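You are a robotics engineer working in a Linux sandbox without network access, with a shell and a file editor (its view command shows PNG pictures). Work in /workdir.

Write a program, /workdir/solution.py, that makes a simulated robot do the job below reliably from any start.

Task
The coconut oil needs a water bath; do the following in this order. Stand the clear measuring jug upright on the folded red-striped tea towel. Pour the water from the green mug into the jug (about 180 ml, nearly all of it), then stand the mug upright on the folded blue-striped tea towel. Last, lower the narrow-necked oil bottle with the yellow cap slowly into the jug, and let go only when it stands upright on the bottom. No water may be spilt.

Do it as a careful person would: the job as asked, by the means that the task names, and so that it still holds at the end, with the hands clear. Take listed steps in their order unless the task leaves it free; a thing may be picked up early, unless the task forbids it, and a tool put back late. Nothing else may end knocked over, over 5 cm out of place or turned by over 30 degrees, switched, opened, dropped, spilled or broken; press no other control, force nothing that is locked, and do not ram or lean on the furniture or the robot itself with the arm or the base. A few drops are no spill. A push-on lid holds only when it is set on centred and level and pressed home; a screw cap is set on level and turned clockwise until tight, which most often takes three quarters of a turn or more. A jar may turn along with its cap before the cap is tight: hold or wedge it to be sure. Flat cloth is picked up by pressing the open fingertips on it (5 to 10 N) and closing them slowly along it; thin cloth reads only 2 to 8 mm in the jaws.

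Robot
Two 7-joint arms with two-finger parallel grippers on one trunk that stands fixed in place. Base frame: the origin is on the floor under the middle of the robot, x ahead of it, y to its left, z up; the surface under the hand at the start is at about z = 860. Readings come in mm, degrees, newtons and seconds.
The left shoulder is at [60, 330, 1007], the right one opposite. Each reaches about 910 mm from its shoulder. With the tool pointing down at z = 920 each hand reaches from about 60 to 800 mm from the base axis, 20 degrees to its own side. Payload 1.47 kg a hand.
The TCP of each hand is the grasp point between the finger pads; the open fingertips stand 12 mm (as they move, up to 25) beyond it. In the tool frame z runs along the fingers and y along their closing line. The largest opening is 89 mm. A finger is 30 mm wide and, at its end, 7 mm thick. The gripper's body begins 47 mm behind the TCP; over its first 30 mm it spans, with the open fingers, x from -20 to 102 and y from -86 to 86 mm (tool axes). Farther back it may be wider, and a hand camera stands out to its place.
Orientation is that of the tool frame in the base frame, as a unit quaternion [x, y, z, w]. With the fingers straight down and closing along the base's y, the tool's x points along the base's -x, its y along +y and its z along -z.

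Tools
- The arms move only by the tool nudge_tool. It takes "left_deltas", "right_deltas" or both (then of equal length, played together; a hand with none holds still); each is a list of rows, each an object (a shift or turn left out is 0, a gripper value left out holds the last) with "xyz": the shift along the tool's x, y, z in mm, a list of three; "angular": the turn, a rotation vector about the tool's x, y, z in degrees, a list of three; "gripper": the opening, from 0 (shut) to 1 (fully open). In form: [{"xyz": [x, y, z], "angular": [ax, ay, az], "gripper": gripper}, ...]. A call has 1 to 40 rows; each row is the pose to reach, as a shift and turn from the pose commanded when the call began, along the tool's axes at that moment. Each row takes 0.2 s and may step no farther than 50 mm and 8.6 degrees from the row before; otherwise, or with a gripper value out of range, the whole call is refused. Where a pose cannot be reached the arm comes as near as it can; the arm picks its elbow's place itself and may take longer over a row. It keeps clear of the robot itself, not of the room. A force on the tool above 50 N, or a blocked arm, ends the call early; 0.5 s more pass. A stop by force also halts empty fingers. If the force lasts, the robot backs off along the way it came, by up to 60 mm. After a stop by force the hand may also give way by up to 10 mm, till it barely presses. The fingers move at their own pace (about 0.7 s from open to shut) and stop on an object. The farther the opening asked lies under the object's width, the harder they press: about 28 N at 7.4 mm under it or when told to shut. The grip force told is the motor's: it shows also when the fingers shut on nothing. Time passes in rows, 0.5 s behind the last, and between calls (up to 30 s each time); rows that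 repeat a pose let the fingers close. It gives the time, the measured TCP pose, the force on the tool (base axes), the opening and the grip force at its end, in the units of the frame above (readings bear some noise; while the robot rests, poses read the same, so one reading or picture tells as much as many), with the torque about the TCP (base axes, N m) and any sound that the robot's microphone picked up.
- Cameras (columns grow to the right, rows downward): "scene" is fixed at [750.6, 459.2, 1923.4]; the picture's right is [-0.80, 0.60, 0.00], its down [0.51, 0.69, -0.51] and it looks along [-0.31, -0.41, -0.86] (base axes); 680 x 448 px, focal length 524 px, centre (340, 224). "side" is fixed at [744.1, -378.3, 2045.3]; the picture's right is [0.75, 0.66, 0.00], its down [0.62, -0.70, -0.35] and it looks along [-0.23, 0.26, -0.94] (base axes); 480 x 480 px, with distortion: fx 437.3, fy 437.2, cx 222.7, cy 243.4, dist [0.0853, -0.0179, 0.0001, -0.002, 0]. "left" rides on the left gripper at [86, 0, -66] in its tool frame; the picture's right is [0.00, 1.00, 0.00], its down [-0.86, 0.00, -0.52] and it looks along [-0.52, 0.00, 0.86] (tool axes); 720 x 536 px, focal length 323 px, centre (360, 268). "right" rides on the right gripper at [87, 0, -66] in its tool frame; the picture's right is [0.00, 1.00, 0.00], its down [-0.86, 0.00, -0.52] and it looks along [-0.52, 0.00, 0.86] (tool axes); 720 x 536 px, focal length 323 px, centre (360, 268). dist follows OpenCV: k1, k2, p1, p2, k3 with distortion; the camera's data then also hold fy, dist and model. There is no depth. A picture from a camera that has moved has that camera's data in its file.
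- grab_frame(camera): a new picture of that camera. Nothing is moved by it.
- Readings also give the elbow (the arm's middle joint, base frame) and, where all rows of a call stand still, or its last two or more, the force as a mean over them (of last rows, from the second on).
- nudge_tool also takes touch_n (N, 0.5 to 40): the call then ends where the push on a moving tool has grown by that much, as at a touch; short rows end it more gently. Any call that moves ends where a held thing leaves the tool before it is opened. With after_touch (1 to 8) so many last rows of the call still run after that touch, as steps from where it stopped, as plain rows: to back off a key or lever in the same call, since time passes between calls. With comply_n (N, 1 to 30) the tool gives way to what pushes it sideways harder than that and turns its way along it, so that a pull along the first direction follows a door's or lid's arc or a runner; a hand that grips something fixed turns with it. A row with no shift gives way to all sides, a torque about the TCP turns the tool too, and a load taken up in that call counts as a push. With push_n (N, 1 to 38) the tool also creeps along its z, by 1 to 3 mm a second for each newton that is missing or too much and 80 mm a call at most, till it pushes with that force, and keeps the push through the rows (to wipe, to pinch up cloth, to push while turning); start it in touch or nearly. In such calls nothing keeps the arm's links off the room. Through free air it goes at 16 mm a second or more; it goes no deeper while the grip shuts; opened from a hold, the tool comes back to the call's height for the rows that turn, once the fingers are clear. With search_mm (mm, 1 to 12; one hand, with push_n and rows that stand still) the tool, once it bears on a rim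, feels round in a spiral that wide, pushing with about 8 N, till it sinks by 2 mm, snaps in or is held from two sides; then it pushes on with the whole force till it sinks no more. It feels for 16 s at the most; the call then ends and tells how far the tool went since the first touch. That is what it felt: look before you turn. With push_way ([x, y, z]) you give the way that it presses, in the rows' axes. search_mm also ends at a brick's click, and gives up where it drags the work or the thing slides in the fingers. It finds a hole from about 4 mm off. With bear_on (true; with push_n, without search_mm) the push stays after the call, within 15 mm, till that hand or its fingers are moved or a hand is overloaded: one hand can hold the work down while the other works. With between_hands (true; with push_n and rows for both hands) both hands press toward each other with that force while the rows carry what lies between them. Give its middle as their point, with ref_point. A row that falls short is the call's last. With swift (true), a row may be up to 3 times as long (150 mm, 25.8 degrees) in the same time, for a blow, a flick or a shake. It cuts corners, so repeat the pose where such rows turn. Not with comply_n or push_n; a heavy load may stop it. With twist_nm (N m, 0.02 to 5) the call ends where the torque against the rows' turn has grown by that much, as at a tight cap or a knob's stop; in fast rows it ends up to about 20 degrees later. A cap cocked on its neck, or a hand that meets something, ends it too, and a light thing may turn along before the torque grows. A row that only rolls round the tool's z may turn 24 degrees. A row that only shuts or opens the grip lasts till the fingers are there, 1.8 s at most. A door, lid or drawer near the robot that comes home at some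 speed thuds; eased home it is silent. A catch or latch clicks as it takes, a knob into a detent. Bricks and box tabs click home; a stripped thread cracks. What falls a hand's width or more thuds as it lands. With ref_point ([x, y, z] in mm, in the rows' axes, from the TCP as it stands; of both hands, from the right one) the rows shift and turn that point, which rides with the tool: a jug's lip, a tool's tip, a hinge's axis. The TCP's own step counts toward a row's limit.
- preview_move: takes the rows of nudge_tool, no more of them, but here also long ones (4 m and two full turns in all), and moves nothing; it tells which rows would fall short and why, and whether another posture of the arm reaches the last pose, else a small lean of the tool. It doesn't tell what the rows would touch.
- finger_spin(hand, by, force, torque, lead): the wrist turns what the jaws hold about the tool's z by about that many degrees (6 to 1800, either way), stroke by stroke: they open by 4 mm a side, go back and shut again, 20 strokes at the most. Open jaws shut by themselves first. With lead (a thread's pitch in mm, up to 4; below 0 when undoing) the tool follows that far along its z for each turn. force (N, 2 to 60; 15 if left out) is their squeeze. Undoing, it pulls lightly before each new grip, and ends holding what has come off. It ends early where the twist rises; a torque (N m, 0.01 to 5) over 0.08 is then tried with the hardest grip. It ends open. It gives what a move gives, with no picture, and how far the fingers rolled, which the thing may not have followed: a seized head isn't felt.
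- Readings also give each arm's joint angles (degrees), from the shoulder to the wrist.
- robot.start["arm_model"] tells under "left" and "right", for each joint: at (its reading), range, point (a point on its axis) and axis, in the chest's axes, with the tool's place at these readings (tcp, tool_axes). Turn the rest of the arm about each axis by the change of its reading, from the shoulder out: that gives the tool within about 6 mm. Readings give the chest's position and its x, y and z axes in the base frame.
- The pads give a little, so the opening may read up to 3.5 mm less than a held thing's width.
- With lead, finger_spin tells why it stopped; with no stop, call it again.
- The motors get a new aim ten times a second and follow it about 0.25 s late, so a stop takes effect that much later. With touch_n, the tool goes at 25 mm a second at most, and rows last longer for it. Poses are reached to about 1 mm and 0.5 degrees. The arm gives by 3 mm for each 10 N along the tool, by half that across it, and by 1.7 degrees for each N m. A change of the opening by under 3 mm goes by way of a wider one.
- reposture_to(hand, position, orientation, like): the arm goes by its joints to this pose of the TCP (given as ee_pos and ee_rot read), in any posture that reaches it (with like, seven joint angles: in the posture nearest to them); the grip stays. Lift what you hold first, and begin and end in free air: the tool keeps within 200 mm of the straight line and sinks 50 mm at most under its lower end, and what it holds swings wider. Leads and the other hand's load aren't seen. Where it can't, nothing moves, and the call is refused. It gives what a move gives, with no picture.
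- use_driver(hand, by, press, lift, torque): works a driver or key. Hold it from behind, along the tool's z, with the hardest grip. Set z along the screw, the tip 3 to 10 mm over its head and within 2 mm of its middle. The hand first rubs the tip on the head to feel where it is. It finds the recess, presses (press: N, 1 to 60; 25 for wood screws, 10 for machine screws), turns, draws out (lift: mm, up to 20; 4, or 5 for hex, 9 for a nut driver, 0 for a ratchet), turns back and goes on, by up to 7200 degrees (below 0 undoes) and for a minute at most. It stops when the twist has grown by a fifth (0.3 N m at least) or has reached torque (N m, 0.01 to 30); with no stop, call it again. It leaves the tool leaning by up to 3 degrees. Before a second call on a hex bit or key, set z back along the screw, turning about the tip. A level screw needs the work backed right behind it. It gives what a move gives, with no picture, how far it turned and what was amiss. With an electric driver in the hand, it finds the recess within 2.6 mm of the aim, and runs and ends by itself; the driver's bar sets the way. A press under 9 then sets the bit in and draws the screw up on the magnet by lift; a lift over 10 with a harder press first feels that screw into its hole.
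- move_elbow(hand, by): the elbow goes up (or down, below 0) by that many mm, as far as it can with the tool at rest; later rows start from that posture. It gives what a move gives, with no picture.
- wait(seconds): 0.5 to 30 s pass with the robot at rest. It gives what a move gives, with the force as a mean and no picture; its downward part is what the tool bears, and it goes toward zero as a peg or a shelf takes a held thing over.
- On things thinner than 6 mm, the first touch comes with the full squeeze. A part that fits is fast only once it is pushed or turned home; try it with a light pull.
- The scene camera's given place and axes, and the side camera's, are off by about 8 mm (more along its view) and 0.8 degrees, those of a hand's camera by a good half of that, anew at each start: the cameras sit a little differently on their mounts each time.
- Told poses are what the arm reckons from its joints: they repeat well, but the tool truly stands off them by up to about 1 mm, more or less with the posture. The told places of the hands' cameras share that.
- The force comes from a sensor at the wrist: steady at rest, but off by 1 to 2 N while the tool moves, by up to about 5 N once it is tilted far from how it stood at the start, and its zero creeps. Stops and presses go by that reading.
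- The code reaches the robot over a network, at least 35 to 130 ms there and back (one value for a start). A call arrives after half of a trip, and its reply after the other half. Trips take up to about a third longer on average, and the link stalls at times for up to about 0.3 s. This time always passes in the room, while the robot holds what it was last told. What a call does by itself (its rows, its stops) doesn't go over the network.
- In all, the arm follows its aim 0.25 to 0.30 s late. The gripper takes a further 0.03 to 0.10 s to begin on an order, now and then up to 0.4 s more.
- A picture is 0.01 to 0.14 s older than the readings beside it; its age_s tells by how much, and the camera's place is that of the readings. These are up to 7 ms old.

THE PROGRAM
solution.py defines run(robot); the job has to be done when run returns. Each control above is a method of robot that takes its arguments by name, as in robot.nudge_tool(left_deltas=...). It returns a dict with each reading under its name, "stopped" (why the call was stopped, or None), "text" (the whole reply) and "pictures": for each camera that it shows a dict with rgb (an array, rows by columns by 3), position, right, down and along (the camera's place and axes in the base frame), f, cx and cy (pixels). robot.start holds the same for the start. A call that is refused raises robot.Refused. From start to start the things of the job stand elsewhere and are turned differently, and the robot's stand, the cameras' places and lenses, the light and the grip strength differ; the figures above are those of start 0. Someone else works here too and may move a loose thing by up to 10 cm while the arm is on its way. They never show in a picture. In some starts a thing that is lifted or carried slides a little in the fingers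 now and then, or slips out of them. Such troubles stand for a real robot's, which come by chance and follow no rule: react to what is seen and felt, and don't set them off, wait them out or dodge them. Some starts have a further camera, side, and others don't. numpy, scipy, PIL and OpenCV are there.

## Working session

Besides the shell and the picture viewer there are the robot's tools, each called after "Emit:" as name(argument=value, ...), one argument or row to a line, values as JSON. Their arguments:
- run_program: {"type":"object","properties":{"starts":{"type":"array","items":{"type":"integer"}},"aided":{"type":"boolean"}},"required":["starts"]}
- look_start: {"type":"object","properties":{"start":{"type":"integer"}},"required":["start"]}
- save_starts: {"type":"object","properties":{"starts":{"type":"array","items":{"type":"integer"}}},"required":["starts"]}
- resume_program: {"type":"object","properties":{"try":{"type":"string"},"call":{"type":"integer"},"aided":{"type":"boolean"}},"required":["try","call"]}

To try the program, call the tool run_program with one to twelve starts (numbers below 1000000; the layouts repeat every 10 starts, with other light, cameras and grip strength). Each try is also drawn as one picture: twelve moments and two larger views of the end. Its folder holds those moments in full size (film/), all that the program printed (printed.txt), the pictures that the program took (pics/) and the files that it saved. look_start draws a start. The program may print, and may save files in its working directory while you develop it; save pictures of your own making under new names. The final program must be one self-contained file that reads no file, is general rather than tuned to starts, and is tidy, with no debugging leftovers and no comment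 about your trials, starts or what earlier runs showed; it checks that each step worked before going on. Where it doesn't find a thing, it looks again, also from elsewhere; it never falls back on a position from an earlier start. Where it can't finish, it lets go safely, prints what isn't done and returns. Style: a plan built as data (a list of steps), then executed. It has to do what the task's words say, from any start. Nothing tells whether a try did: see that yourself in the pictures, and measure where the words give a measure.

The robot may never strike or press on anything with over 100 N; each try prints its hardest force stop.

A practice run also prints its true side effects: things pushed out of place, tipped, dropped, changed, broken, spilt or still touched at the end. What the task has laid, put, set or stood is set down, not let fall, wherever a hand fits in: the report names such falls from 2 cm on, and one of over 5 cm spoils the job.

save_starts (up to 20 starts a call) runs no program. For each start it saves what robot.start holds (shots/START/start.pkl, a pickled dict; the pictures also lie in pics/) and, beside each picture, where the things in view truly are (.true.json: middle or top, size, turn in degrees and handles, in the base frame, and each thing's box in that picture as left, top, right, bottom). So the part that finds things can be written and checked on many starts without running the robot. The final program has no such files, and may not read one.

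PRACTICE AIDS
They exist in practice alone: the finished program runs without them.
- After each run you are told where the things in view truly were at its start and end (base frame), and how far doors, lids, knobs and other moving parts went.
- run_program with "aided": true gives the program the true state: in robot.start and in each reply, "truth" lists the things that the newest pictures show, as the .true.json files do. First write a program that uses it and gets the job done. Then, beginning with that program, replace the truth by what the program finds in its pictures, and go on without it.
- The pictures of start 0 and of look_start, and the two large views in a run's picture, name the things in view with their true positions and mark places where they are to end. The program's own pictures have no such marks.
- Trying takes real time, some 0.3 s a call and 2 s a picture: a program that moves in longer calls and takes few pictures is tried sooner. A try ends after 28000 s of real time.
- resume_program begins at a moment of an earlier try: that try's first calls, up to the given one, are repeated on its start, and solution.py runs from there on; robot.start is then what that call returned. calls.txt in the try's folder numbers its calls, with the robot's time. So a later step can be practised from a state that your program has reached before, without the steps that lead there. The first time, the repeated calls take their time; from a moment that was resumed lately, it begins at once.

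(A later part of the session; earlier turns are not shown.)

```bash
cd /workdir && sed -n 520,1040p solution.py
```

```text
def outline_score(views, shape, frames, probe):
    """Mean contrast across the outline, from about 0 to 1; near views count more."""
    weights = np.array([1 / np.linalg.norm(view.origin - frames[:, :3, 3].mean(0)) for view in views])
    matches = [outline_match(view, shape, frames, probe) for view in views]
    contrast, seen = np.tensordot(weights / weights.max(), matches, 1)
    return contrast / (np.maximum(seen, 0.35) + 0.03 * len(views))


def refine(views, shape, frame):
    """Slides the frame on its level to the best match; gives that and its score."""
    moves = box((0, -1, 1), (0, -1, 1), [0])
    for probe in (5.0, 3.0, 2.0, 1.5):
        for size in (0.5, 0.2):
            steps = pose(moves * probe * size)
            for _ in range(8):
                scores = outline_score(views, shape, frame @ steps, probe)
                frame = frame @ steps[scores.argmax()]
                if scores.argmax() == 0:
                    break
    return frame, float(outline_score(views, shape, frame[None], 3.0)[0])


def handle_evidence(views, shape, frame):
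    """For each of the HEADINGS: how plainly a handle shows there, and how much of it would be in view."""
    line = placed(pose(frame[:3, 3], turn(UP, HEADINGS)), shape.handle_line)
    body = placed(frame, np.vstack([circle(*shape.foot, 24), circle(*shape.rim, 24)]))
    evidence = np.zeros((2, len(HEADINGS)))
    for view in views:
        flank = (shape.handle_width / 2 + 4) * unit(np.cross(np.gradient(line, axis=1), line - view.origin))
        ink = view.ink(shape.wall_ink, 2.5 * view.focal[0] / np.linalg.norm(view.origin - line[0, 0]))
        middle, left, right = (sample(ink, view.project(line + side * flank)) for side in (0, -1, 1))
        shown = sample(view.behind([body]).clear, view.project(line))
        evidence += (shown * np.maximum(soft(middle - np.maximum(left, right)), -0.1)).mean(1), shown.mean(1)
    return evidence


def handle_belief(frame, strength):
    """Evidence that stands for a handle at the frame's x."""
    off = wrapped(HEADINGS - bearing(frame[:3, 0]))
    return strength * np.array([0.6 * np.exp(-(off / 15) ** 2), np.ones_like(off)])


def handle_heading(evidence):
    scores = ndimage.uniform_filter1d(evidence[0] / (evidence[1] + 0.4), 5, mode="wrap")
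    return HEADINGS[scores.argmax()]


def grid(area, step):
    return np.stack(np.meshgrid(*(np.arange(low, high, step) for low, high in area), indexing="ij"), -1)


def area_around(frame, reach):
    return tuple((middle - reach, middle + reach) for middle in frame[:2, 3])


def find_standing(views, shape, area, level):
    """The best match for the shape standing upright in the area at that level, and its score."""
    spots = grid(area, 6.0 if shape.rim[0] < 30 else 8.0).reshape(-1, 2)
    frames = pose(np.column_stack([spots, np.full(len(spots), level)]))
    scores, found, batches = np.empty(len(frames)), [], 1 + len(frames) // 2500
    for batch in range(batches):
        scores[batch::batches] = outline_score(views, shape, frames[batch::batches], 7.0)
    for _ in range(4):
        best = scores.argmax()
        found.append(refine(views, shape, frames[best]))
        scores[np.linalg.norm(spots - spots[best], axis=1) < 30] = -1
    return max(found, key=lambda each: each[1])


def find_slid(view, shape, frame):
    """The frame of a held shape that may have slid down, as seen from the side, and the score of that match."""
    slides = np.arange(-2.0, 46.0)
    frames = shifted(frame, -UP * slides[:, None])
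    scores = sum(outline_score([view], shape, frames, probe) for probe in (1.5, 3.0)) / 2
    best = (scores - 0.002 * np.abs(slides)).argmax()
    return frames[best], float(scores[best])


def silhouette(view, shape, frame):
    """Where the shape's own colour would show, at half the picture's size."""
    mask = np.zeros(view.size[::-1] // 2, np.uint8)
    eye = placed(np.linalg.inv(frame), view.origin[None])[0]
    parts = [(np.vstack([circle(*shape.foot, 24), circle(*shape.rim, 24)]), 1)]
    if eye[2] > shape.height and shape.top_ink != shape.wall_ink:
        parts.append((circle(*shape.rim, 24), 0))
    if shape.handle:
        handle = (shape.handle_line[:, None] + box((1, 2), (-6.5, 6.5), (-4, 4))).reshape(-1, 3)
        parts.insert(len(parts) * (eye[0] > shape.radius), (handle, 1))
    for points, value in parts:
        corners = np.round(8 * view.project(placed(frame, points)) - 4).astype(np.int32)
        cv2.fillConvexPoly(mask, cv2.convexHull(corners), value, shift=4)
    return mask


def find_held(view, shape, frame, tool):
    """The frame of a shape that may have slid and swung between the pads, as the holding hand's camera sees it.

    Also gives how well its silhouette and its colour overlap, from 0 to 1.
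    """
    ink = cv2.resize(view.ink(shape.wall_ink, 1.0).clip(0, 1), tuple(view.size // 2), interpolation=cv2.INTER_AREA)
    _, patches = cv2.connectedComponents((ink > 0.3).astype(np.uint8))
    ink *= np.isin(patches, patches[cv2.dilate(silhouette(view, shape, frame), np.ones((61, 61), np.uint8)) > 0])
    total, axis = ink.sum(), tool[:3, 1]
    swings = float(bool(shape.handle))

    def moved(slide, aside, swing):
        rise = 0.25 * abs(swing * swings) - abs(slide)   # it swings about the fingertips rather than the TCP
        pivot = tool[:3, 3] + rise * frame[:3, 2] + aside * np.cross(axis, frame[:3, 2])
        return pose(pivot, turn(axis, swing * swings)) @ shifted(frame, -tool[:3, 3])

    def miss(motion):
        mask = silhouette(view, shape, moved(*motion))
        shared = ink[mask > 0].sum()
        return np.abs(motion) @ (0.0004, 0.001, 0.0003) - shared / (total + mask.sum() - shared)

    guesses = box(range(0, 37, 6), (-12, 0, 12), range(-96, 97, 8)) if swings else box(range(0, 31, 5), [0], [0])
    starts = sorted(guesses, key=miss)[:3]
    best = min((minimize(miss, start, method="Nelder-Mead", tol=0.1,
                         options={"initial_simplex": start + 4 * np.eye(4, 3)}) for start in starts),
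               key=lambda fit: fit.fun)
    return moved(*best.x), -best.fun


def find_towel(views, colour, area):
    """The middle of the striped square, and its score."""
    cell = 3.0
    spots = grid([(low - 110, high + 110) for low, high in area], cell)
    points = np.dstack([spots, np.full(spots.shape[:2], COUNTER + 5.0)])   # its side and its reflection show too
    evidence, seen = np.zeros((2, *spots.shape[:2]), np.float32)
    for view in views:
        pixels = view.project(points)
        shown = sample(view.clear, pixels)
        cloth = cv2.morphologyEx(sample(view.ink(colour, 0.7), pixels) * shown, cv2.MORPH_CLOSE, np.ones((9, 9)))
        evidence += (2 * cloth - 1) * shown
        seen += shown
    evidence /= seen + 0.1
    offsets = grid([(-129.0, 130.0)] * 2, cell)
    best = -np.inf, None
    for yaw in range(0, 90, 6):
        edge = np.abs(offsets @ turn(UP, yaw)[:2, :2]).max(-1) - TOWEL_SIDE / 2
        kernel = (edge < 0) - 1.0 * ((edge >= 0) & (edge < 15))
        match = cv2.filter2D(evidence, -1, kernel / np.abs(kernel).sum(), borderType=cv2.BORDER_CONSTANT)
        if match.max() > best[0]:
            best = float(match.max()), pose(points.reshape(-1, 3)[match.argmax()], turn(UP, yaw))
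    return at_height(best[1], COUNTER + TOWEL_THICKNESS), best[0]


# ---------------------------------------------------------------- moving a hand

class Hand:
    """One arm with its gripper and camera. Both hands share the newest readings."""

    def __init__(self, robot, side, readings):
        self.robot, self.side, self.readings = robot, side, readings
        self.chain = Chain(robot.start, side)
        self.outward = np.sign(self.chain.shoulder[1])
        self.mount = np.zeros(6)

    def read(self, name):
        return np.array(self.readings[f"{self.side}_{name}"], float)

    @property
    def pose(self):
        return pose(self.read("ee_pos"), Rotation.from_quat(self.read("ee_rot")).as_matrix())

    @property
    def joints(self):
        return np.radians(self.read("joint angles"))

    @property
    def width(self):
        return float(self.read("width"))

    def send(self, control, **arguments):
        """Calls a control of the robot and tells why it stopped early, if it did."""
        reply = control(**arguments)
        self.readings.update(reply)
        return reply["stopped"]

    def play(self, poses, **options):
        back = np.linalg.inv(self.pose)
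        rows = [{"xyz": (back @ each)[:3, 3].tolist(),
                 "angular": Rotation.from_matrix((back @ each)[:3, :3]).as_rotvec(degrees=True).tolist()}
                for each in poses]
        return self.send(self.robot.nudge_tool, **{f"{self.side}_deltas": rows}, **options)

    def move(self, *waypoints, pace=FREE, **options):
        """Goes through the poses, starting and ending gently; pace is in mm and degrees a second."""
        path = [self.pose, *waypoints]
        lengths = [max(np.divide(gap(a, b), pace)) + 1e-6 for a, b in zip(path, path[1:])]
        marks = np.concatenate([[0.0], np.cumsum(lengths)])
        calls = int(np.ceil(marks[-1] / (32 * ROW_TIME)))
        rows = int(np.ceil(marks[-1] / calls / ROW_TIME))
        speeds = np.concatenate([[0.33, 0.67], np.ones(max(rows - 2, 0)), [0.67, 0.33, 0.0]])
        for call in range(calls):
            times = marks[-1] * (call + np.cumsum(speeds) / speeds.sum()) / calls
            legs = np.clip(np.searchsorted(marks, times) - 1, 0, len(lengths) - 1)
            stopped = self.play([between(path[i], path[i + 1], (t - marks[i]) / lengths[i])
                                 for i, t in zip(legs, times)], **options)
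            if stopped:
                return stopped
        return None

    def open_to(self, width):
        return self.send(self.robot.nudge_tool, **{f"{self.side}_deltas": [{"gripper": min(width / FULL_WIDTH, 1.0)}]})

    def force(self, seconds=0.6):
        self.send(self.robot.wait, seconds=seconds)
        return self.read("mean force")

    def go(self, *waypoints, pace=FREE):
        """A move through free air, which has to arrive."""
        if any(max(gap(self.pose, each)) > 1.0 for each in waypoints):
            stopped = self.move(*waypoints, pace=pace)
            if stopped or max(gap(self.pose, waypoints[-1])) > 10.0:
                raise Mishap(f"the {self.side} hand did not arrive: {stopped or 'out of reach'}")

    def reaches(self, goals, margin):
        """Which of the poses near by the arm can take, with so many degrees left to its joints' stops."""
        q, miss = self.chain.solve(np.tile(self.joints, (len(goals), 1)), goals, 20)
        return (miss < 1.0) & (self.chain.margin(q) > margin)

    def rise(self, height, pace=FREE):
        """Goes up to that height, if it is lower, and draws in toward the shoulder where its reach ends."""
        if self.pose[2, 3] < height - 10:
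            inward = unit((self.chain.shoulder - self.pose[:3, 3]) * (1, 1, 0))
            goals = shifted(at_height(self.pose, height), inward * np.arange(0.0, 150.0, 25.0)[:, None])
            self.move(goals[self.reaches(goals, 12.0).argmax()], pace=pace)

    def reposture(self, goal, joints):
        """Goes to a pose near by, in that posture if the arm will."""
        try:
            self.send(self.robot.reposture_to, hand=self.side, position=goal[:3, 3].tolist(),
                      orientation=Rotation.from_matrix(goal[:3, :3]).as_quat().tolist(),
                      like=np.degrees(joints).tolist())
            self.force()
        except self.robot.Refused:
            self.go(goal)

    def travel(self, goal, joints):
        """Goes to the pose by the straight way through the joints' space, and ends in that posture.

        Rows lead only the tool; wherever the elbow would stray from that way, the arm is set right by its joints.
        """
        postures = np.array(self.chain.swing(self.joints, joints))
        q, ahead = self.joints[None], []
        for tool, posture in zip([*self.chain.forward(postures[:-1])[0], goal], postures):
            q, _ = self.chain.solve(q, tool[None], 3)
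            if np.degrees(np.abs(q - posture).max()) > 35.0 or self.chain.margin(q)[0] < 6.0:
                self.go(*ahead)
                self.reposture(tool, posture)
                q, ahead = self.joints[None], []
            else:
                ahead.append(tool)
        self.go(*ahead)
        if np.degrees(np.abs(self.joints - joints).max()) > 8.0:
            self.reposture(goal, joints)


# ---------------------------------------------------------------- planning

class Clutter:
    """Whatever else stands on the counter, as the distance to it from any point."""
    CELL = 10.0
    CORNER = np.array([100.0, -1000.0, COUNTER])
    CELLS = (100, 200, 75)

    def __init__(self, points):
        self.points = points
        cells = np.round((points - self.CORNER) / self.CELL).astype(int)
        cells = cells[((cells >= (0, 0, 4)) & (cells < self.CELLS)).all(1)]
        hits = np.zeros(self.CELLS, int)
        np.add.at(hits, tuple(cells.T), 1)
        solid = np.flip(np.logical_or.accumulate(np.flip(hits >= 4, 2), 2), 2)
        patches, _ = ndimage.label(solid[..., 0], np.ones((3, 3)))
        solid &= (np.bincount(patches.ravel())[patches] >= 15)[..., None]
        self.field = (self.CELL * ndimage.distance_transform_edt(~solid)).astype(np.float32)

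    def without(self, things):
        apart = [post_distance(self.points, [post]) > 18 for thing in things for post in posts_of(thing)]
        return Clutter(self.points[np.all(apart, axis=0)])

    def distance(self, points):
        cells = np.moveaxis((points - self.CORNER) / self.CELL, -1, 0)
        return ndimage.map_coordinates(self.field, cells, order=1, mode="nearest")


def posts_of(thing):
    """Upright cylinders (x, y, radius, bottom, top) round a thing and its handle."""
    shape, frame = thing.shape, thing.now
    posts = [(*frame[:2, 3], shape.radius, frame[2, 3], frame[2, 3] + shape.height)]
    if shape.handle:
        line = placed(frame, shape.handle_line)
        posts.append((*line[:, :2].mean(0), 22.0, frame[2, 3], line[:, 2].max() + 6))
    return posts


def post_distance(points, posts):
    x, y, radius, bottom, top = np.array(posts).T
    beside = np.hypot(points[..., :1] - x, points[..., 1:2] - y) - radius
    beyond = np.maximum(bottom - points[..., 2:], points[..., 2:] - top)
    return (np.hypot(beside.clip(0), beyond.clip(0)) + np.maximum(beside, beyond).clip(None, 0)).min(-1)


class Rehearsal:
    """Plays an arm's moves in thought, many at once, and prices them; what cannot be done costs infinity."""

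    def __init__(self, chain, width, clutter, posts):
        self.chain, self.hand, self.clutter, self.posts = chain, hand_balls(width), clutter, posts

    def room(self, balls):
        points = balls[..., :3]
        return np.minimum(self.clutter.distance(points), post_distance(points, self.posts)) - balls[..., 3]

    def price(self, q, load=None):
        """Prices of the joints' stops and of the room left round the links, the hand and the load."""
        tool, points, _ = self.chain.forward(q)
        parts = [(self.chain.margin(q), 6.0, 35.0)]
        for balls, least, ample in ((link_balls(points), 15.0, 90.0), (moved_balls(tool, self.hand), 4.0, 45.0)):
            over_counter = np.where(balls[..., 0] > 200, balls[..., 2] - balls[..., 3] - COUNTER, np.inf)
            parts.append((np.minimum(self.room(balls), over_counter).min(1), least, ample))
        parts.append((self.room(moved_balls(tool, load)).min(1) if load is not None else np.full(len(q), np.inf),
                      -8.0, 45.0))
        return np.column_stack([np.where(left < least, np.inf, 6 * ((ample - left).clip(0) / (ample - least)) ** 2)
                                for left, least, ample in parts])

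    def swing(self, q, goals):
        """The price of going from one posture to each of the goals by the joints."""
        return np.max([self.price(each) for each in self.chain.swing(q, goals)], axis=0).sum(1)

    def follow(self, q, cost, stops, loads=None):
        """Follows the stops (routes by stops of tool poses); gives the last postures and the grown costs."""
        q, cost, worst = q.copy(), cost.copy(), np.zeros((len(q), 4))
        start = self.chain.forward(q)[0]
        for end in np.swapaxes(stops, 0, 1):
            live = np.isfinite(cost + worst.sum(1))
            if not live.any():
                break
            distance, angle = gap(start[live], end[live])
            steps = int(np.ceil(max(distance.max() / 40, angle.max() / 12, 1e-3)))
            for share in np.linspace(0.0, 1.0, steps + 1)[1:]:
                after, miss = self.chain.solve(q[live], between(start[live], end[live], share), 3)
                swung = np.degrees(np.abs(after - q[live]).max(1))
                strain = swung / np.maximum(distance / 4 + angle, 10.0) * steps
                price = self.price(after, None if loads is None else loads[live])
                price[:, 0] += np.where((miss > 1.0) | (strain > 4.0), np.inf, (strain - 1.8).clip(0) ** 2)
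                cost[live] += 0.004 * swung + 0.03 * price.sum(1)
                q[live], worst[live] = after, np.maximum(worst[live], price)
            start = end
        return q, cost + worst.sum(1)


def grasps_for(shape):
    """Tool poses in the thing's own frame, and how much less each is liked than the best."""
    if shape is JUG:
        # A pinch along the flared wall, away from the handle and the spout.
        flare = np.degrees(np.arctan((shape.rim[0] - shape.foot[0]) / shape.height))
        return [(pose(56.0 * heading(at) + 122.0 * UP,
                      turn(heading(at + 90.0), flare) @ pointing(at + way, pitch, True)), (90.0 - pitch) / 10)
                for at, way, pitch in product((-135, -112, -90, -67, -45, 45, 67, 90, 112, 135), (-90, 90), (90, 70))]
    if shape is MUG:
        # As deep as the gripper's body lets the rim come, with the handle clear of both fingers,
        # and in directions where the pads lie flat on the wall.
        depth = {pitch: min((41 - shape.radius * np.cos(np.radians(pitch))) / np.sin(np.radians(pitch)), 36.0)
                 for pitch in (55.0, 65.0, 75.0, 90.0)}
        return [(pose(UP * (shape.height - depth[pitch]), pointing(azimuth, pitch)), abs(np.sin(np.radians(azimuth))))
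                for azimuth, pitch in product((-30, 0, 30, 150, 180, 210), depth)]
    # The fingertips end at the cap's lower edge, above the bottle's shoulder.
    lowest = {pitch: fingertip(shape.jaws) * np.sin(np.radians(pitch)) + 15 * np.cos(np.radians(pitch))
              for pitch in (35.0, 50.0, 65.0, 90.0)}
    return [(pose(UP * (shape.foot[1] - 5 + lowest[pitch]), pointing(azimuth, pitch, True)), (90.0 - pitch) / 60)
            for azimuth, pitch in product(range(0, 360, 15), lowest)]


@dataclass
class Routes:
    """Ways to carry a thing: its frames on the way and at the end, each routes by stops."""
    way: np.ndarray
    ending: np.ndarray
    cost: np.ndarray
    choice: list


def routes_to(start, endings, costs, choices, rise, level=CARRY_LEVEL):
    """Low routes from the start to above the first frame of each ending, coming in rise mm over that."""
    parts = []
    for lift, detour in ((0, 0), (0, -45), (0, 45), (0, -100), (0, 100), (30, 0), (140, 0)):
        goals = endings[:, 0]
        low = max(start[2, 3], level + lift)
        over = at_height(goals, np.maximum(goals[:, 2, 3] + rise, low))
        span = (start[:3, 3] - goals[:, :3, 3]) * (1, 1, 0)
        aside = detour * np.cross(UP, unit(span))
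        beside = shifted(over, unit(span + 2 * aside) * np.linalg.norm(span, axis=1, keepdims=True).clip(0, 160))
        first = np.broadcast_to(upright(at_height(start, low)), goals.shape)
        last = at_height(beside, low)
        middle = shifted(between(first, last, 0.5), aside)
        parts.append((np.stack([first, middle, last, beside, over], 1), costs + lift / 25 + abs(detour) / 100))
    ways, prices = zip(*parts)
    return Routes(np.concatenate(ways), np.concatenate([endings] * len(parts)), np.concatenate(prices),
                  choices * len(parts))


def standing_routes(start, spots, costs, rise, turns=range(-135, 181, 45)):
    """Routes that end with the thing upright on one of the spots, turned any way, and the hand rising from it."""
    choices = list(product(range(len(spots)), turns))
    endings = np.array([pose([spots[spot], spots[spot] + 160 * UP], turn(UP, bearing(start[:3, 0]) + by))
                        for spot, by in choices])
    return routes_to(start, endings, np.array([costs[spot] + abs(by) / 180 for spot, by in choices]), choices, rise)


def pouring_frames(jug, lip, way, clearance, tilts):
    """Frames of the mug as it tips over its lip (a direction in its own frame) into the jug, toward way."""
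    edge = pose(-MUG.rim[0] * heading(lip) - UP * MUG.height)
    frames = []
    for tilt in tilts:
        slope = np.radians(np.clip(tilt, 1e-3, 90.0))
        above = np.interp(tilt, (70, 105), (POUR_CLEARANCE, clearance)) \
            + min(MUG.height * np.cos(slope), POUR_INSIDE / np.tan(slope))
        place = jug[:3, 3] + UP * (JUG.height + above) - heading(way) * (JUG.rim[0] - POUR_INSIDE)
        frames.append(pose(place, turn(heading(way + 90.0), tilt) @ turn(UP, way - lip)) @ edge)
    return np.array(frames)


def pouring_routes(start, in_hand, jug):
    """Routes that end by tipping the mug over a lip that is clear of its handle and the fingers.

    The lip lies well to one side of the hand: tipped straight ahead, the mug would swing between the pads.
    """
    away = bearing(np.cross(in_hand[1, :3], UP))
    lips = [away + side for side in (-POUR_SIDE, POUR_SIDE) if abs(wrapped(away + side)) > 70]
    choices = list(product(lips, range(0, 360, 20), (38.0, 52.0)))
    if not choices or lean(in_hand) > 160.0:   # a steeper finger would lie in the stream
        return None
    endings = np.array([pouring_frames(jug, *choice, DRY_TILTS + WET_TILTS) for choice in choices])
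    costs = np.array([clearance / 3 for *_, clearance in choices])
    return routes_to(start, endings, costs, choices, 4.0, COUNTER + LEAST_LIFT)


def price_routes(rehearsal, shape, options):
    """Prices each (posture, cost so far, in_hand, routes); gives the best price, option and route."""
    index = [(number, route) for number, option in enumerate(options) for route in range(len(option[3].cost))]
    q, cost, in_hand = (np.array([options[number][part] for number, _ in index]) for part in range(3))
    way, ending, extra = (np.concatenate([getattr(option[3], part) for option in options])
                          for part in ("way", "ending", "cost"))
    to_tool = np.linalg.inv(in_hand)[:, None]
    q, cost = rehearsal.follow(q, cost + extra, way @ to_tool, moved_balls(in_hand, shape.balls))
    _, cost = rehearsal.follow(q, cost, ending @ to_tool)
    return cost.min(), *index[cost.argmin()]


# ---------------------------------------------------------------- the robot at the counter

class Job:
    """What the robot knows of the counter, and the skills that the steps are made of."""

    def __init__(self, robot):
        self.robot = robot
        readings = dict(robot.start)
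        self.hands = [Hand(robot, side, readings) for side in ("left", "right")]
        self.things, self.towels, self.clutter = {}, {}, None
        self.nearest = None   # the least x at which something was seen lying on the counter
        self.shunned = []     # places that have proved unfit for putting a thing aside
        self.misses = []      # tool poses at which a grasp has failed
        self.pours = []       # the mug's loss of weight at each pour, in ml
        self.steepest = 0.0   # the mug's greatest tilt over the jug
        self.surveys, self.searches, self.looked_over = 0, 0, False

    def other(self, hand):
        return self.hands[self.hands[0] is hand]

    def held(self):
        return [thing for thing in self.things.values() if thing.holder]

    def free_hands(self):
        """The hands that hold nothing; the one that reaches farthest across comes first."""
        free = [hand for hand in self.hands if all(thing.holder is not hand for thing in self.held())]
        return sorted(free, key=lambda hand: hand.outward * hand.pose[1, 3])

    # ------------------------------------------------------------ seeing

    def view(self, hand):
        picture = self.robot.grab_frame(camera=hand.side)["pictures"][hand.side]
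        other = self.other(hand)
        balls = np.vstack([link_balls(other.chain.forward(other.joints[None])[1])[0] * (1, 1, 1, 0.85),
                           moved_balls(other.pose, hand_balls(other.width))])
        return View(picture, hand.mount, [placed(hand.pose, part) for part in finger_boxes(hand.width)], balls)

    def views(self):
        return [self.view(hand) for hand in self.hands]

    def masked(self, views, sought=None):
        """The views, less what other things hide of the sought one, or of the counter."""
        def hides(thing, view):
            if sought is None or thing is sought:
                return sought is None
            ranges = [np.linalg.norm((each.now[:3, 3] - view.origin)[:2]) for each in (thing, sought)]
            return bool(thing.holder) or ranges[0] < ranges[1] - 50

        return [view.behind([placed(thing.now, thing.shape.hull) for thing in self.things.values()
                             if hides(thing, view)]) for view in views]

    def off_towels(self, points):
        """How far the points lie outside the nearest towel's edge; below 0 on it."""
        return np.min([np.abs(placed(np.linalg.inv(towel), points)[:, :2]).max(1) - TOWEL_SIDE / 2
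                       for towel in self.towels.values()], axis=0)

    def level_at(self, frame, radius=0.0):
        """The height of the highest ground within the radius round the frame."""
        return COUNTER + TOWEL_THICKNESS * (self.off_towels(frame[None, :3, 3])[0] < radius)

    def spot(self, shape, views, area, level):
        """The best match for the shape standing in the area, on a towel or not, and its score."""
        frame, score = find_standing(views, shape, area, level)
        if abs(self.level_at(frame) - level) > 10:
            frame, score = find_standing(views, shape, area_around(frame, 40), self.level_at(frame))
        return frame, score

    def update(self, thing, frame, views):
        """Takes the thing's new place, and tells how far that is from where it was."""
```

```bash
cd /workdir && sed -n 1040,1551p solution.py
```

```text
        """Takes the thing's new place, and tells how far that is from where it was."""
        before = thing.frame
        thing.seen_at(frame, views)
        distance, angle = gap(before, thing.frame)
        if distance > 20:
            self.clutter = self.clutter.without([thing])
        return distance + angle / 2

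    def locate(self, thing, views, reach=135.0):
        """Finds the thing anew near its place, and tells how far it has moved."""
        views = self.masked(views, thing)
        frame, score = self.spot(thing.shape, views, area_around(thing.frame, reach), thing.frame[2, 3])
        if gap(frame, thing.frame)[0] >= 15:   # a match elsewhere has to be plainly better than one at its place
            near = self.spot(thing.shape, views, area_around(thing.frame, 12), thing.frame[2, 3])
            frame, score = near if near[1] > score - 0.1 else (frame, score)
        if score < (0.3 if gap(frame, thing.frame)[0] < 15 else 0.47):
            thing.seen = False
            raise Mishap(f"the {thing.shape.name} is not seen standing")
        return self.update(thing, frame, views)

    def confirm(self, thing, views):
        """Makes sure that the thing is still about where the plans took it to be."""
        if self.locate(thing, views) > 20:
            raise Mishap(f"the {thing.shape.name} has been moved")

    def glance(self, views):
        """Notes whatever the views plainly show at a new place."""
        for thing in self.things.values():
            if not thing.holder:
                seen = self.masked(views, thing)
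                frame, score = self.spot(thing.shape, seen, area_around(thing.frame, 135), thing.frame[2, 3])
                if score > 0.55 and gap(frame, thing.frame)[0] > 15:
                    self.update(thing, frame, seen)
        self.glance_at_towels(views, 0.62)

    def glance_at_towels(self, views, least_score):
        for colour, before in self.towels.items():
            frame, score = find_towel(self.masked(views), colour, area_around(before, 120))
            if score > least_score and gap(before, frame)[0] > 20:
                self.towels[colour] = frame

    def locate_towel(self, colour, views):
        """Tells whether the towel has been moved; if it seems so, it is measured anew from several places."""
        before = self.towels[colour]
        frame, score = find_towel(self.masked(views), colour, area_around(before, 120))
        if score > 0.2 and gap(before, frame)[0] < (16 if score > 0.5 else 24):
            return False
        for thing in self.held():
            self.carry(thing, at_height(thing.now, COUNTER + 170))
        views = self.look_round(before) + [self.view(thing.holder) for thing in self.held()]
        frame, score = find_towel(self.masked(views), colour, area_around(before, 200))
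        if score < 0.25:
            raise Mishap(f"the {colour} towel is not seen")
        self.towels[colour] = frame
        return gap(before, frame)[0] > 12

    def look_round(self, target):
        """Views of the target by each hand that is free, from other places each time."""
        views = []
        self.searches += 1
        for hand, ahead in product(self.free_hands(), np.array([410.0, 270.0]) + 30 * (self.searches % 3)):
            self.watch(hand, target, *(thing.now for thing in self.held()), ahead=ahead)
            views.append(self.view(hand))
        return views

    def check_grip(self, thing):
        """Measures how the thing sits in the fingers, and tells whether it has slid too far since they shut."""
        hand, shape = thing.holder, thing.shape
        if shape is JUG:   # its holder's camera looks along its wall, and would not show a slide
            frame, score = find_slid(self.view(self.other(hand)), shape, hand.pose @ thing.gripped)
        else:
            frame, score = find_held(self.view(hand), shape, hand.pose @ thing.gripped, hand.pose)
        thing.seen = score > shape.trust
        if thing.seen:
            thing.in_hand = np.linalg.inv(hand.pose) @ frame
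        return gap(np.linalg.inv(thing.gripped), np.linalg.inv(thing.in_hand))[0] > shape.play

    # ------------------------------------------------------------ moving

    def rehearsal(self, hand, width, *but):
        other = self.other(hand)
        balls = np.vstack([link_balls(other.chain.forward(other.joints[None])[1])[0, 3::2],
                           moved_balls(other.pose, np.array([(0, 0, -30, 75), (20, 0, -110, 85.0)]))])
        posts = [(x, y, radius, z - radius, z + radius) for x, y, z, radius in balls] + [STAND]
        posts += [post for thing in self.things.values() if thing.shape not in but and thing.holder is not hand
                  for post in posts_of(thing)]
        return Rehearsal(hand.chain, width, self.clutter, posts)

    def watch(self, hand, target, *clear_of, ahead=340.0):
        """Takes the empty hand up, to its own side of the frames given, and turns its camera on the target."""
        least = np.clip(max([hand.outward * frame[1, 3] + 340 for frame in clear_of], default=0), 300, 560)
        choices = product(np.arange(least, 561, 130), range(-90, 91, 15), (10.0, 25.0, 40.0, 55.0, 70.0))
        goals = np.array([pose((ahead, hand.outward * side, 1280.0), pointing(azimuth, pitch, True))
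                          for side, azimuth, pitch in choices])
        sight = unit(placed(np.linalg.inv(goals), target[None, :3, 3] + 70 * UP)[:, 0] - CAMERA_PLACE)
        slant = np.degrees(np.arccos(-(goals[:, 2, :3] * sight).sum(1)))
        q, miss = hand.chain.postures(goals)
        askew = np.degrees(np.arccos(sight @ BEST_SIGHT)) + np.abs(slant - 35)
        cost = askew / 10 + 0.5 * np.abs(q[:, ::2]).sum(1) + miss
        likeliest = np.argsort(cost)[:80]
        goals, q, cost = goals[likeliest], q[likeliest], cost[likeliest]
        for lift in (0.0, 70.0, 140.0):
            hand.rise(HOVER + lift)
            price = cost + self.rehearsal(hand, FULL_WIDTH).swing(hand.joints, q)
            if np.isfinite(price.min()):
                return hand.travel(goals[price.argmin()], q[price.argmin()])
        raise Mishap(f"the {hand.side} hand has no free way up")

    def plan_grasp(self, hand, thing, routes_for):
        """The grasp (in the thing's frame) and the posture over it from which the carry goes best."""
        grasps, cost = map(np.array, zip(*grasps_for(thing.shape)))
        tools = thing.frame @ grasps
        cost = cost + 5.0 * sum(np.maximum(*gap(tools, missed)) < 14.0 for missed in self.misses)
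        hovers = at_height(tools, np.maximum(tools[:, 2, 3] + 70, HOVER))
        high, miss = hand.chain.postures(hovers)
        cost = np.where(miss < 1.0, cost, np.inf) + self.rehearsal(hand, thing.shape.opening).swing(hand.joints, high)
        low, cost = self.rehearsal(hand, thing.shape.opening, thing.shape).follow(high, cost, tools[:, None])
        usable = [(number, routes_for(thing.frame, np.linalg.inv(grasps[number])))
                  for number in np.argsort(cost) if np.isfinite(cost[number])]
        usable = [each for each in usable if each[1] is not None][:16]
        if not usable:
            return None
        options = [(low[number], cost[number], np.linalg.inv(grasps[number]), routes) for number, routes in usable]
        price, option, _ = price_routes(self.rehearsal(hand, thing.shape.jaws, thing.shape), thing.shape, options)
        best = usable[option][0]
        return (grasps[best], hovers[best], high[best]) if np.isfinite(price) else None

    def choose_grasp(self, thing, target, routes_for):
        """A hand and its planned grasp for the routes to the target, or failing that for moving the thing aside."""
        middle = between(thing.frame, target, 0.3)[:3, 3]
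        hands = sorted(self.hands, key=lambda each: np.linalg.norm(each.chain.shoulder - middle))
        for direct, hand in product((True, False), hands):
            self.watch(self.other(hand), target, target, thing.frame)
            self.watch(hand, thing.frame)
            views = self.views()
            self.locate(thing, views)
            self.glance(views)
            for each in [routes_for] if direct else self.routes_aside(hand, hands, 3)[:16:4]:
                if plan := self.plan_grasp(hand, thing, each):
                    self.shunned += [] if direct else [thing.frame[:3, 3]]
                    return hand, *plan
        raise Mishap(f"no hand has a way to carry the {thing.shape.name}")

    def can_hold_at(self, thing, frames):
        """At which of the frames near by the thing's holder reaches it and has room."""
        hand, tools = thing.holder, frames @ np.linalg.inv(thing.in_hand)
        rehearsal = self.rehearsal(hand, hand.width)
        return hand.reaches(tools, 2.0) & (rehearsal.room(moved_balls(tools, rehearsal.hand)).min(1) > 0.0)

    def plan_carry(self, thing, routes_for):
        """The best route for the held thing as (way, ending, choice), or None."""
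        hand, routes = thing.holder, routes_for(thing.now, thing.in_hand)
        if routes is None:
            return None
        price, _, best = price_routes(self.rehearsal(hand, hand.width), thing.shape,
                                      [(hand.joints, 0.0, thing.in_hand, routes)])
        return (routes.way[best], routes.ending[best], routes.choice[best]) if np.isfinite(price) else None

    # ------------------------------------------------------------ handling

    def pick(self, thing, target, routes_for):
        """Takes the thing in a grasp that suits the routes to the target, lifts it and sees that it has come along."""
        for other in self.held():
            self.put_aside(other, other.holder)
        self.looked_over = False
        hand, grasp, hover, posture = self.choose_grasp(thing, target, routes_for)
        self.misses.append(thing.frame @ grasp)
        hand.open_to(thing.shape.opening)
        hand.travel(hover, posture)
        above = thing.shape.height - grasp[2, 3] + 40
        for height in [above] * int(hover[2, 3] - thing.frame[2, 3] - grasp[2, 3] > above + 20) + [0.0]:
            self.confirm(thing, [self.view(hand)])
            hand.go(at_height(thing.frame @ grasp, hand.pose[2, 3]), pace=GENTLE)
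            if height:
                hand.go(shifted(thing.frame @ grasp, UP * height), pace=CARRY)
        if hand.move(thing.frame @ grasp, pace=GENTLE, touch_n=4.0):
            raise Mishap(f"the fingers met something on their way to the {thing.shape.name}")
        hand.open_to(0.0)
        if abs(hand.width - thing.shape.jaws) > min(6.0, 0.6 * thing.shape.jaws):
            raise Mishap(f"the fingers did not shut on the {thing.shape.name}")
        self.misses.pop()
        thing.holder = hand
        thing.in_hand = thing.gripped = np.linalg.inv(grasp)
        self.carry(thing, shifted(thing.now, LEAST_LIFT * UP), pace=GENTLE)
        if self.check_grip(thing):
            self.set_down(thing, thing.frame)
            raise Mishap(f"the {thing.shape.name} slid in the fingers")

    def carry(self, thing, *frames, pace=CARRY, **options):
        """Moves the held thing through the frames; tells whether a touch ended the move."""
        hand = thing.holder
        stopped = hand.move(*(frame @ np.linalg.inv(thing.in_hand) for frame in frames), pace=pace, **options)
        if stopped:
            hand.force()
        if hand.width < 0.45 * thing.shape.jaws:
            thing.left_at(self.level_at(thing.now))
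            raise Mishap(f"the {thing.shape.name} slipped out of the fingers")
        if stopped and "touch_n" not in options:
            raise Mishap(f"a move with the {thing.shape.name} was stopped: {stopped}")
        return bool(stopped)

    def convey(self, thing, way):
        """Takes the held thing along a way.

        Low over the counter the hand goes slowly and feels its load, so as not to drag or knock what has slid down.
        """
        for frame in way:
            if max(gap(thing.now, frame)) < 2.0:
                continue
            if max(thing.now[2, 3], frame[2, 3]) > CARRY_LEVEL + 40:
                self.carry(thing, frame)
                continue
            for touch in (1.8, 2.0, 2.5, 4.0):
                if not self.carry(thing, frame, pace=GENTLE, touch_n=touch):
                    break
                self.check_grip(thing)
                if thing.now[2, 3] < self.level_at(thing.now, thing.shape.radius) + 10:
                    self.put_down_near(thing)
                    raise Mishap(f"the {thing.shape.name} slid down in the fingers")
            else:
                raise Mishap(f"something is in the way of the {thing.shape.name}")

    def set_down(self, thing, goal, leeway=25.0):
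        """Lowers the thing slowly till it stands at the goal, lets go and lifts the hand away."""
        hand, top = thing.holder, thing.now[2, 3]
        self.carry(thing, at_height(goal, top), pace=GENTLE, touch_n=8.0)
        hanging = hand.force()[2]
        if not self.carry(thing, at_height(goal, min(top, goal[2, 3] + 10)), pace=GENTLE, touch_n=4.0):
            hanging = hand.force()[2]
            self.carry(thing, shifted(goal, -30 * UP), pace=CREEP, touch_n=3.0)
        for _ in range(5):
            if borne := hand.force()[2] > hanging + 1.2:
                break
            self.carry(thing, shifted(thing.now, -1.2 * UP), pace=CREEP)
        self.check_grip(thing)
        if not borne or thing.now[2, 3] > goal[2, 3] + leeway:
            self.shunned.append(goal[:3, 3])
            self.carry(thing, at_height(thing.now, max(top, thing.now[2, 3] + 20)), pace=GENTLE)
            raise Mishap(f"the {thing.shape.name} did not touch down where it should")
        thing.left_at(goal[2, 3])
        hand.open_to(thing.shape.opening)
        hand.move(shifted(hand.pose, 65 * UP), pace=GENTLE)
        hand.rise(HOVER)

    def routes_aside(self, hand, hands, count):
        """Makers of routes by which the hand takes a thing to bare counter, count places at a time.

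        The places that are handiest for the hands come first.
        """
        spots = grid(((self.nearest, 640.0), (-490.0, 491.0)), 35.0).reshape(-1, 2)
        spots = np.column_stack([spots, np.full(len(spots), COUNTER)])
        room = self.rehearsal(hand, hand.width).room(np.column_stack([spots + 30 * UP, np.zeros(len(spots))]))
        room = np.minimum(room, self.off_towels(spots) + 25)
        for place in self.shunned:
            room = np.minimum(room, np.linalg.norm(spots - place, axis=1))
        reach = np.max([np.linalg.norm(spots - each.chain.shoulder, axis=1) for each in hands], axis=0)
        cost = np.where(room > 85, ((reach - 450).clip(0) / 90) ** 2 - room.clip(0, 150) / 30, np.inf)
        order = np.argsort(cost)[:np.isfinite(cost).sum()]
        return [lambda start, _, best=order[first:first + count]: standing_routes(start, spots[best], cost[best], 30.0)
                for first in range(0, len(order), count)]

    def put_aside(self, thing, *hands):
        """Stands the held thing on bare counter, if possible where the hands reach it."""
        for routes_for in self.routes_aside(thing.holder, hands, 12):
            if route := self.plan_carry(thing, routes_for):
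                break
        else:
            raise Mishap(f"there is no free place for the {thing.shape.name}")
        self.convey(thing, route[0])
        self.check_grip(thing)
        self.set_down(thing, route[1][0])

    def put_down_near(self, thing):
        """Stands the held thing where it is, unless that is across a towel's edge, where it would topple."""
        if self.level_at(thing.now, thing.shape.radius) > self.level_at(thing.now, -thing.shape.radius / 2):
            self.carry(thing, upright(at_height(thing.now, CARRY_LEVEL)), pace=GENTLE)
            self.put_aside(thing, thing.holder)
        else:
            self.set_down(thing, upright(at_height(thing.now, self.level_at(thing.now))))

    def recover(self):
        """After a mishap: empty hands open and go straight up."""
        for hand in self.free_hands():
            if hand.pose[2, 3] < HOVER + 30:
                hand.open_to(hand.width + 14)
                hand.move(shifted(hand.pose, 60 * UP), pace=GENTLE)
                hand.rise(HOVER, pace=CARRY)

    def let_go(self):
        """Stands whatever is held on the counter, or else on what is below it, and lifts the hands."""
        for thing in self.held():
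            with suppress(Mishap, self.robot.Refused):
                self.put_aside(thing, thing.holder)
        for thing in self.held():
            with suppress(Mishap, self.robot.Refused):
                self.set_down(thing, upright(at_height(thing.now, self.level_at(thing.now))), leeway=np.inf)
        self.recover()


# ---------------------------------------------------------------- the steps

def scan(job, hand, shift):
    """Calibrates the hand's camera on a round of pictures; gives some of them, and points on what they show."""
    rest, groups = hand.pose, []
    for group in SURVEY:
        groups.append([])
        for place, azimuth, pitch in group:
            hand.go(pose((place + shift) * (1, hand.outward, 1), pointing(hand.outward * azimuth, pitch, True)))
            groups[-1].append(job.view(hand))
    hand.go(rest)
    hand.mount, matches = calibrate(sum(groups, []))
    if matches < 150:
        raise Mishap(f"the {hand.side} camera could not be calibrated")
    return [group[0] for group in groups], [surface_points(*group) for group in groups if len(group) == 3]


def survey(job):
    """Calibrates both hand cameras, finds the things and maps the clutter round them."""
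    for hand in job.hands:
        goal = pose((400.0, hand.outward * 380, 1290.0), pointing(0.0, 60.0, True))
        hand.travel(goal, hand.chain.postures(goal[None])[0][0])
    job.surveys += 1
    scans = [scan(job, hand, SURVEY_SHIFTS[(job.surveys - 1) % len(SURVEY_SHIFTS)]) for hand in job.hands]
    overview, points = (sum(part, []) for part in zip(*scans))
    for colour in ("red", "blue"):
        job.towels[colour], score = find_towel(overview, colour, WORK_AREA)
        if score < 0.4:
            raise Mishap(f"the {colour} towel was not found")
    for shape in (JUG, MUG, BOTTLE):
        frame, score = job.spot(shape, overview, WORK_AREA, COUNTER)
        if score < 0.47:
            raise Mishap(f"the {shape.name} was not found")
        job.things[shape] = Thing(shape, frame)
        job.things[shape].seen_at(frame, overview)
    job.nearest = min(frame[0, 3] for frame in [*job.towels.values(), *(thing.frame for thing in job.things.values())])
    job.clutter = Clutter(np.vstack(points)).without(job.things.values())


def has_surveyed(job):
    return job.clutter is not None


def search(job):
    """Looks from elsewhere for whatever has not been seen since it was let go or missed."""
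    for thing in job.things.values():
        if not (thing.seen or thing.holder):
            views = job.look_round(thing.frame)
            job.glance_at_towels(views, 0.42)
            try:
                job.locate(thing, views, reach=250.0)
            except Mishap:
                for held in job.held():
                    job.put_aside(held, held.holder)
                raise


def knows_places(job):
    return all(thing.seen or thing.holder for thing in job.things.values())


def stand_on_towel(job, shape, colour):
    thing = job.things[shape]

    def routes_for(start, _):
        return standing_routes(start, [job.towels[colour][:3, 3]], [0.0], 30.0)

    if thing.holder and (job.check_grip(thing) or job.plan_carry(thing, routes_for) is None):
        job.put_aside(thing, *job.hands)
    if not thing.holder:
        job.pick(thing, job.towels[colour], routes_for)
    job.glance(job.views())
    route = job.plan_carry(thing, routes_for)
    if route is None:
        raise Mishap(f"there is no way to the {colour} towel")
    job.convey(thing, route[0])
    job.check_grip(thing)
    if job.locate_towel(colour, job.views()):
        raise Mishap(f"the {colour} towel has been moved")
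    job.set_down(thing, pose(job.towels[colour][:3, 3], route[1][0][:3, :3]))
    job.locate(thing, job.views())


def stands_on_towel(job, shape, colour):
    thing = job.things[shape]
    return not thing.holder and gap(thing.frame, job.towels[colour])[0] < 30


def bring_over(job, thing, vessel, routes_for):
    """Takes the thing to above the vessel, and gives the route that it came by."""
    if not thing.holder:
        job.pick(thing, vessel.frame, routes_for)
        views = job.views()
        job.glance(views)
        job.confirm(vessel, views)
    route = job.plan_carry(thing, routes_for)
    if route is None:
        job.put_aside(thing, *job.hands)
        raise Mishap(f"there is no way for the {thing.shape.name} to the {vessel.shape.name}")
    job.convey(thing, route[0][:-1])
    if job.check_grip(thing):
        job.put_aside(thing, thing.holder)
        raise Mishap(f"the {thing.shape.name} slid in the fingers")
    job.convey(thing, route[0][-2:])
    job.confirm(vessel, job.views())
    return route


def pour(job, source, vessel):
    """Tips the mug about its lip, and weighs it before and after."""
    mug, jug = job.things[source], job.things[vessel]
    way, _, choice = bring_over(job, mug, jug, lambda start, in_hand: pouring_routes(start, in_hand, jug.frame))
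    hand = mug.holder

    def tipped(*tilts, higher=0.0):
        return shifted(pouring_frames(jug.frame, *choice, tilts), UP * higher)

    if job.check_grip(mug):
        job.put_aside(mug, hand)
        raise Mishap("the mug slid in the fingers")
    job.carry(mug, *tipped(0.0), pace=GENTLE)
    weighing, full = hand.pose, hand.force(2.0)
    job.carry(mug, *tipped(*DRY_TILTS))
    job.check_grip(mug)
    job.confirm(jug, [job.view(job.other(hand))])
    job.carry(mug, *tipped(DRY_TILTS[-1]), pace=GENTLE)
    job.carry(mug, *tipped(*WET_TILTS), pace=POURING, swift=True)
    hand.force()
    job.check_grip(mug)
    further = np.vstack([tipped(tilt, higher=higher) for tilt, higher in product((106, 103, 100), (8, 20, 32))])
    for _ in range(3):   # its weight may have swung it back between the pads
        if lean(mug.now) < 99.0 and (usable := job.can_hold_at(mug, further)).any():
            job.carry(mug, further[usable.argmax()], pace=POURING, swift=True)
            job.check_grip(mug)
    hand.force(2.0)
    job.steepest = max(job.steepest, mug.seen * lean(mug.now))
    job.carry(mug, *tipped(*(DRY_TILTS + WET_TILTS)[-2:0:-1], higher=15.0), shifted(weighing, 25 * UP) @ mug.in_hand)
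    job.pours.append((hand.force(2.0) - full)[2] / 0.00981)
    job.check_grip(mug)
    job.carry(mug, *shifted(way[:2:-1], 10 * UP), shifted(way[2], 20 * UP))


def has_poured(job, *_):
    """The mug was seen tipped well past level; it lost the water's weight, or was tipped a second time."""
    return job.steepest > 96.0 and (sum(job.pours) > 0.7 * WATER_ML or len(job.pours) > 1)


def lower_into(job, shape, vessel):
    bottle, jug = job.things[shape], job.things[vessel]

    def routes_for(start, _):
        return standing_routes(start, [jug.frame[:3, 3] + UP * JUG_FLOOR], [0.0], JUG.height + 30, range(-90, 91, 30))

    _, ending, _ = bring_over(job, bottle, jug, routes_for)
    job.check_grip(bottle)
    job.set_down(bottle, pose(jug.frame[:3, 3] + UP * JUG_FLOOR, ending[0][:3, :3]))
    job.locate(bottle, job.views())


def stands_in(job, shape, vessel):
    bottle, jug = job.things[shape], job.things[vessel]
    return not bottle.holder and gap(bottle.frame, jug.frame)[0] < 25


def look_over(job):
    """Takes the hands clear and looks whether everything still stands where it was put."""
    frames = np.array([thing.frame for thing in job.things.values()])
    for hand in job.free_hands():
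        job.watch(hand, frames[(hand.outward * frames[:, 1, 3]).argmax()])
    views = job.views()
    for thing in job.things.values():
        job.locate(thing, views)
    job.looked_over = True


def has_looked_over(job):
    return job.looked_over


@dataclass(frozen=True)
class Step:
    words: str
    do: callable
    holds: callable
    on: tuple = ()


PLAN = [
    Step("find the things", survey, has_surveyed),
    Step("look for what is missing", search, knows_places),
    Step("stand the jug on the red towel", stand_on_towel, stands_on_towel, (JUG, "red")),
    Step("pour the mug's water into the jug", pour, has_poured, (MUG, JUG)),
    Step("stand the mug on the blue towel", stand_on_towel, stands_on_towel, (MUG, "blue")),
    Step("lower the bottle into the jug", lower_into, stands_in, (BOTTLE, JUG)),
    Step("take the hands clear and look it all over", look_over, has_looked_over),
]


def run(robot):
    """Works on the first step of the plan that does not hold, until all of them do."""
    job, tries = Job(robot), Counter()
    while step := next((step for step in PLAN if not step.holds(job, *step.on)), None):
        tries[step] += 1
        if tries[step] > 8:
            job.let_go()
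            print("Not done: " + "; ".join(left.words for left in PLAN[PLAN.index(step):]))
            return
        try:
            step.do(job, *step.on)
        except (Mishap, robot.Refused) as trouble:
            print(f"{step.words}: {trouble}")
            job.recover()
    print("All is done.")
```

```bash
cd /workdir && cp solution.py exp/final_036.py && md5sum solution.py && awk 'length>120' solution.py | wc -l; grep -n -i "truth\|log(\|open(\|save\|imwrite" solution.py
```

```text
5d507d2d57712fd63e38f84cbbf24483  solution.py
0
329:        greyish = np.abs(np.log(tints / cast)).max(1) < spread
343:    "pale": lambda r, g, b: np.log(np.minimum(np.minimum(r, g), b) + 15.0) / 0.35,
344:    "bright": lambda r, g, b: np.log(g + 15.0) / 0.45,
```

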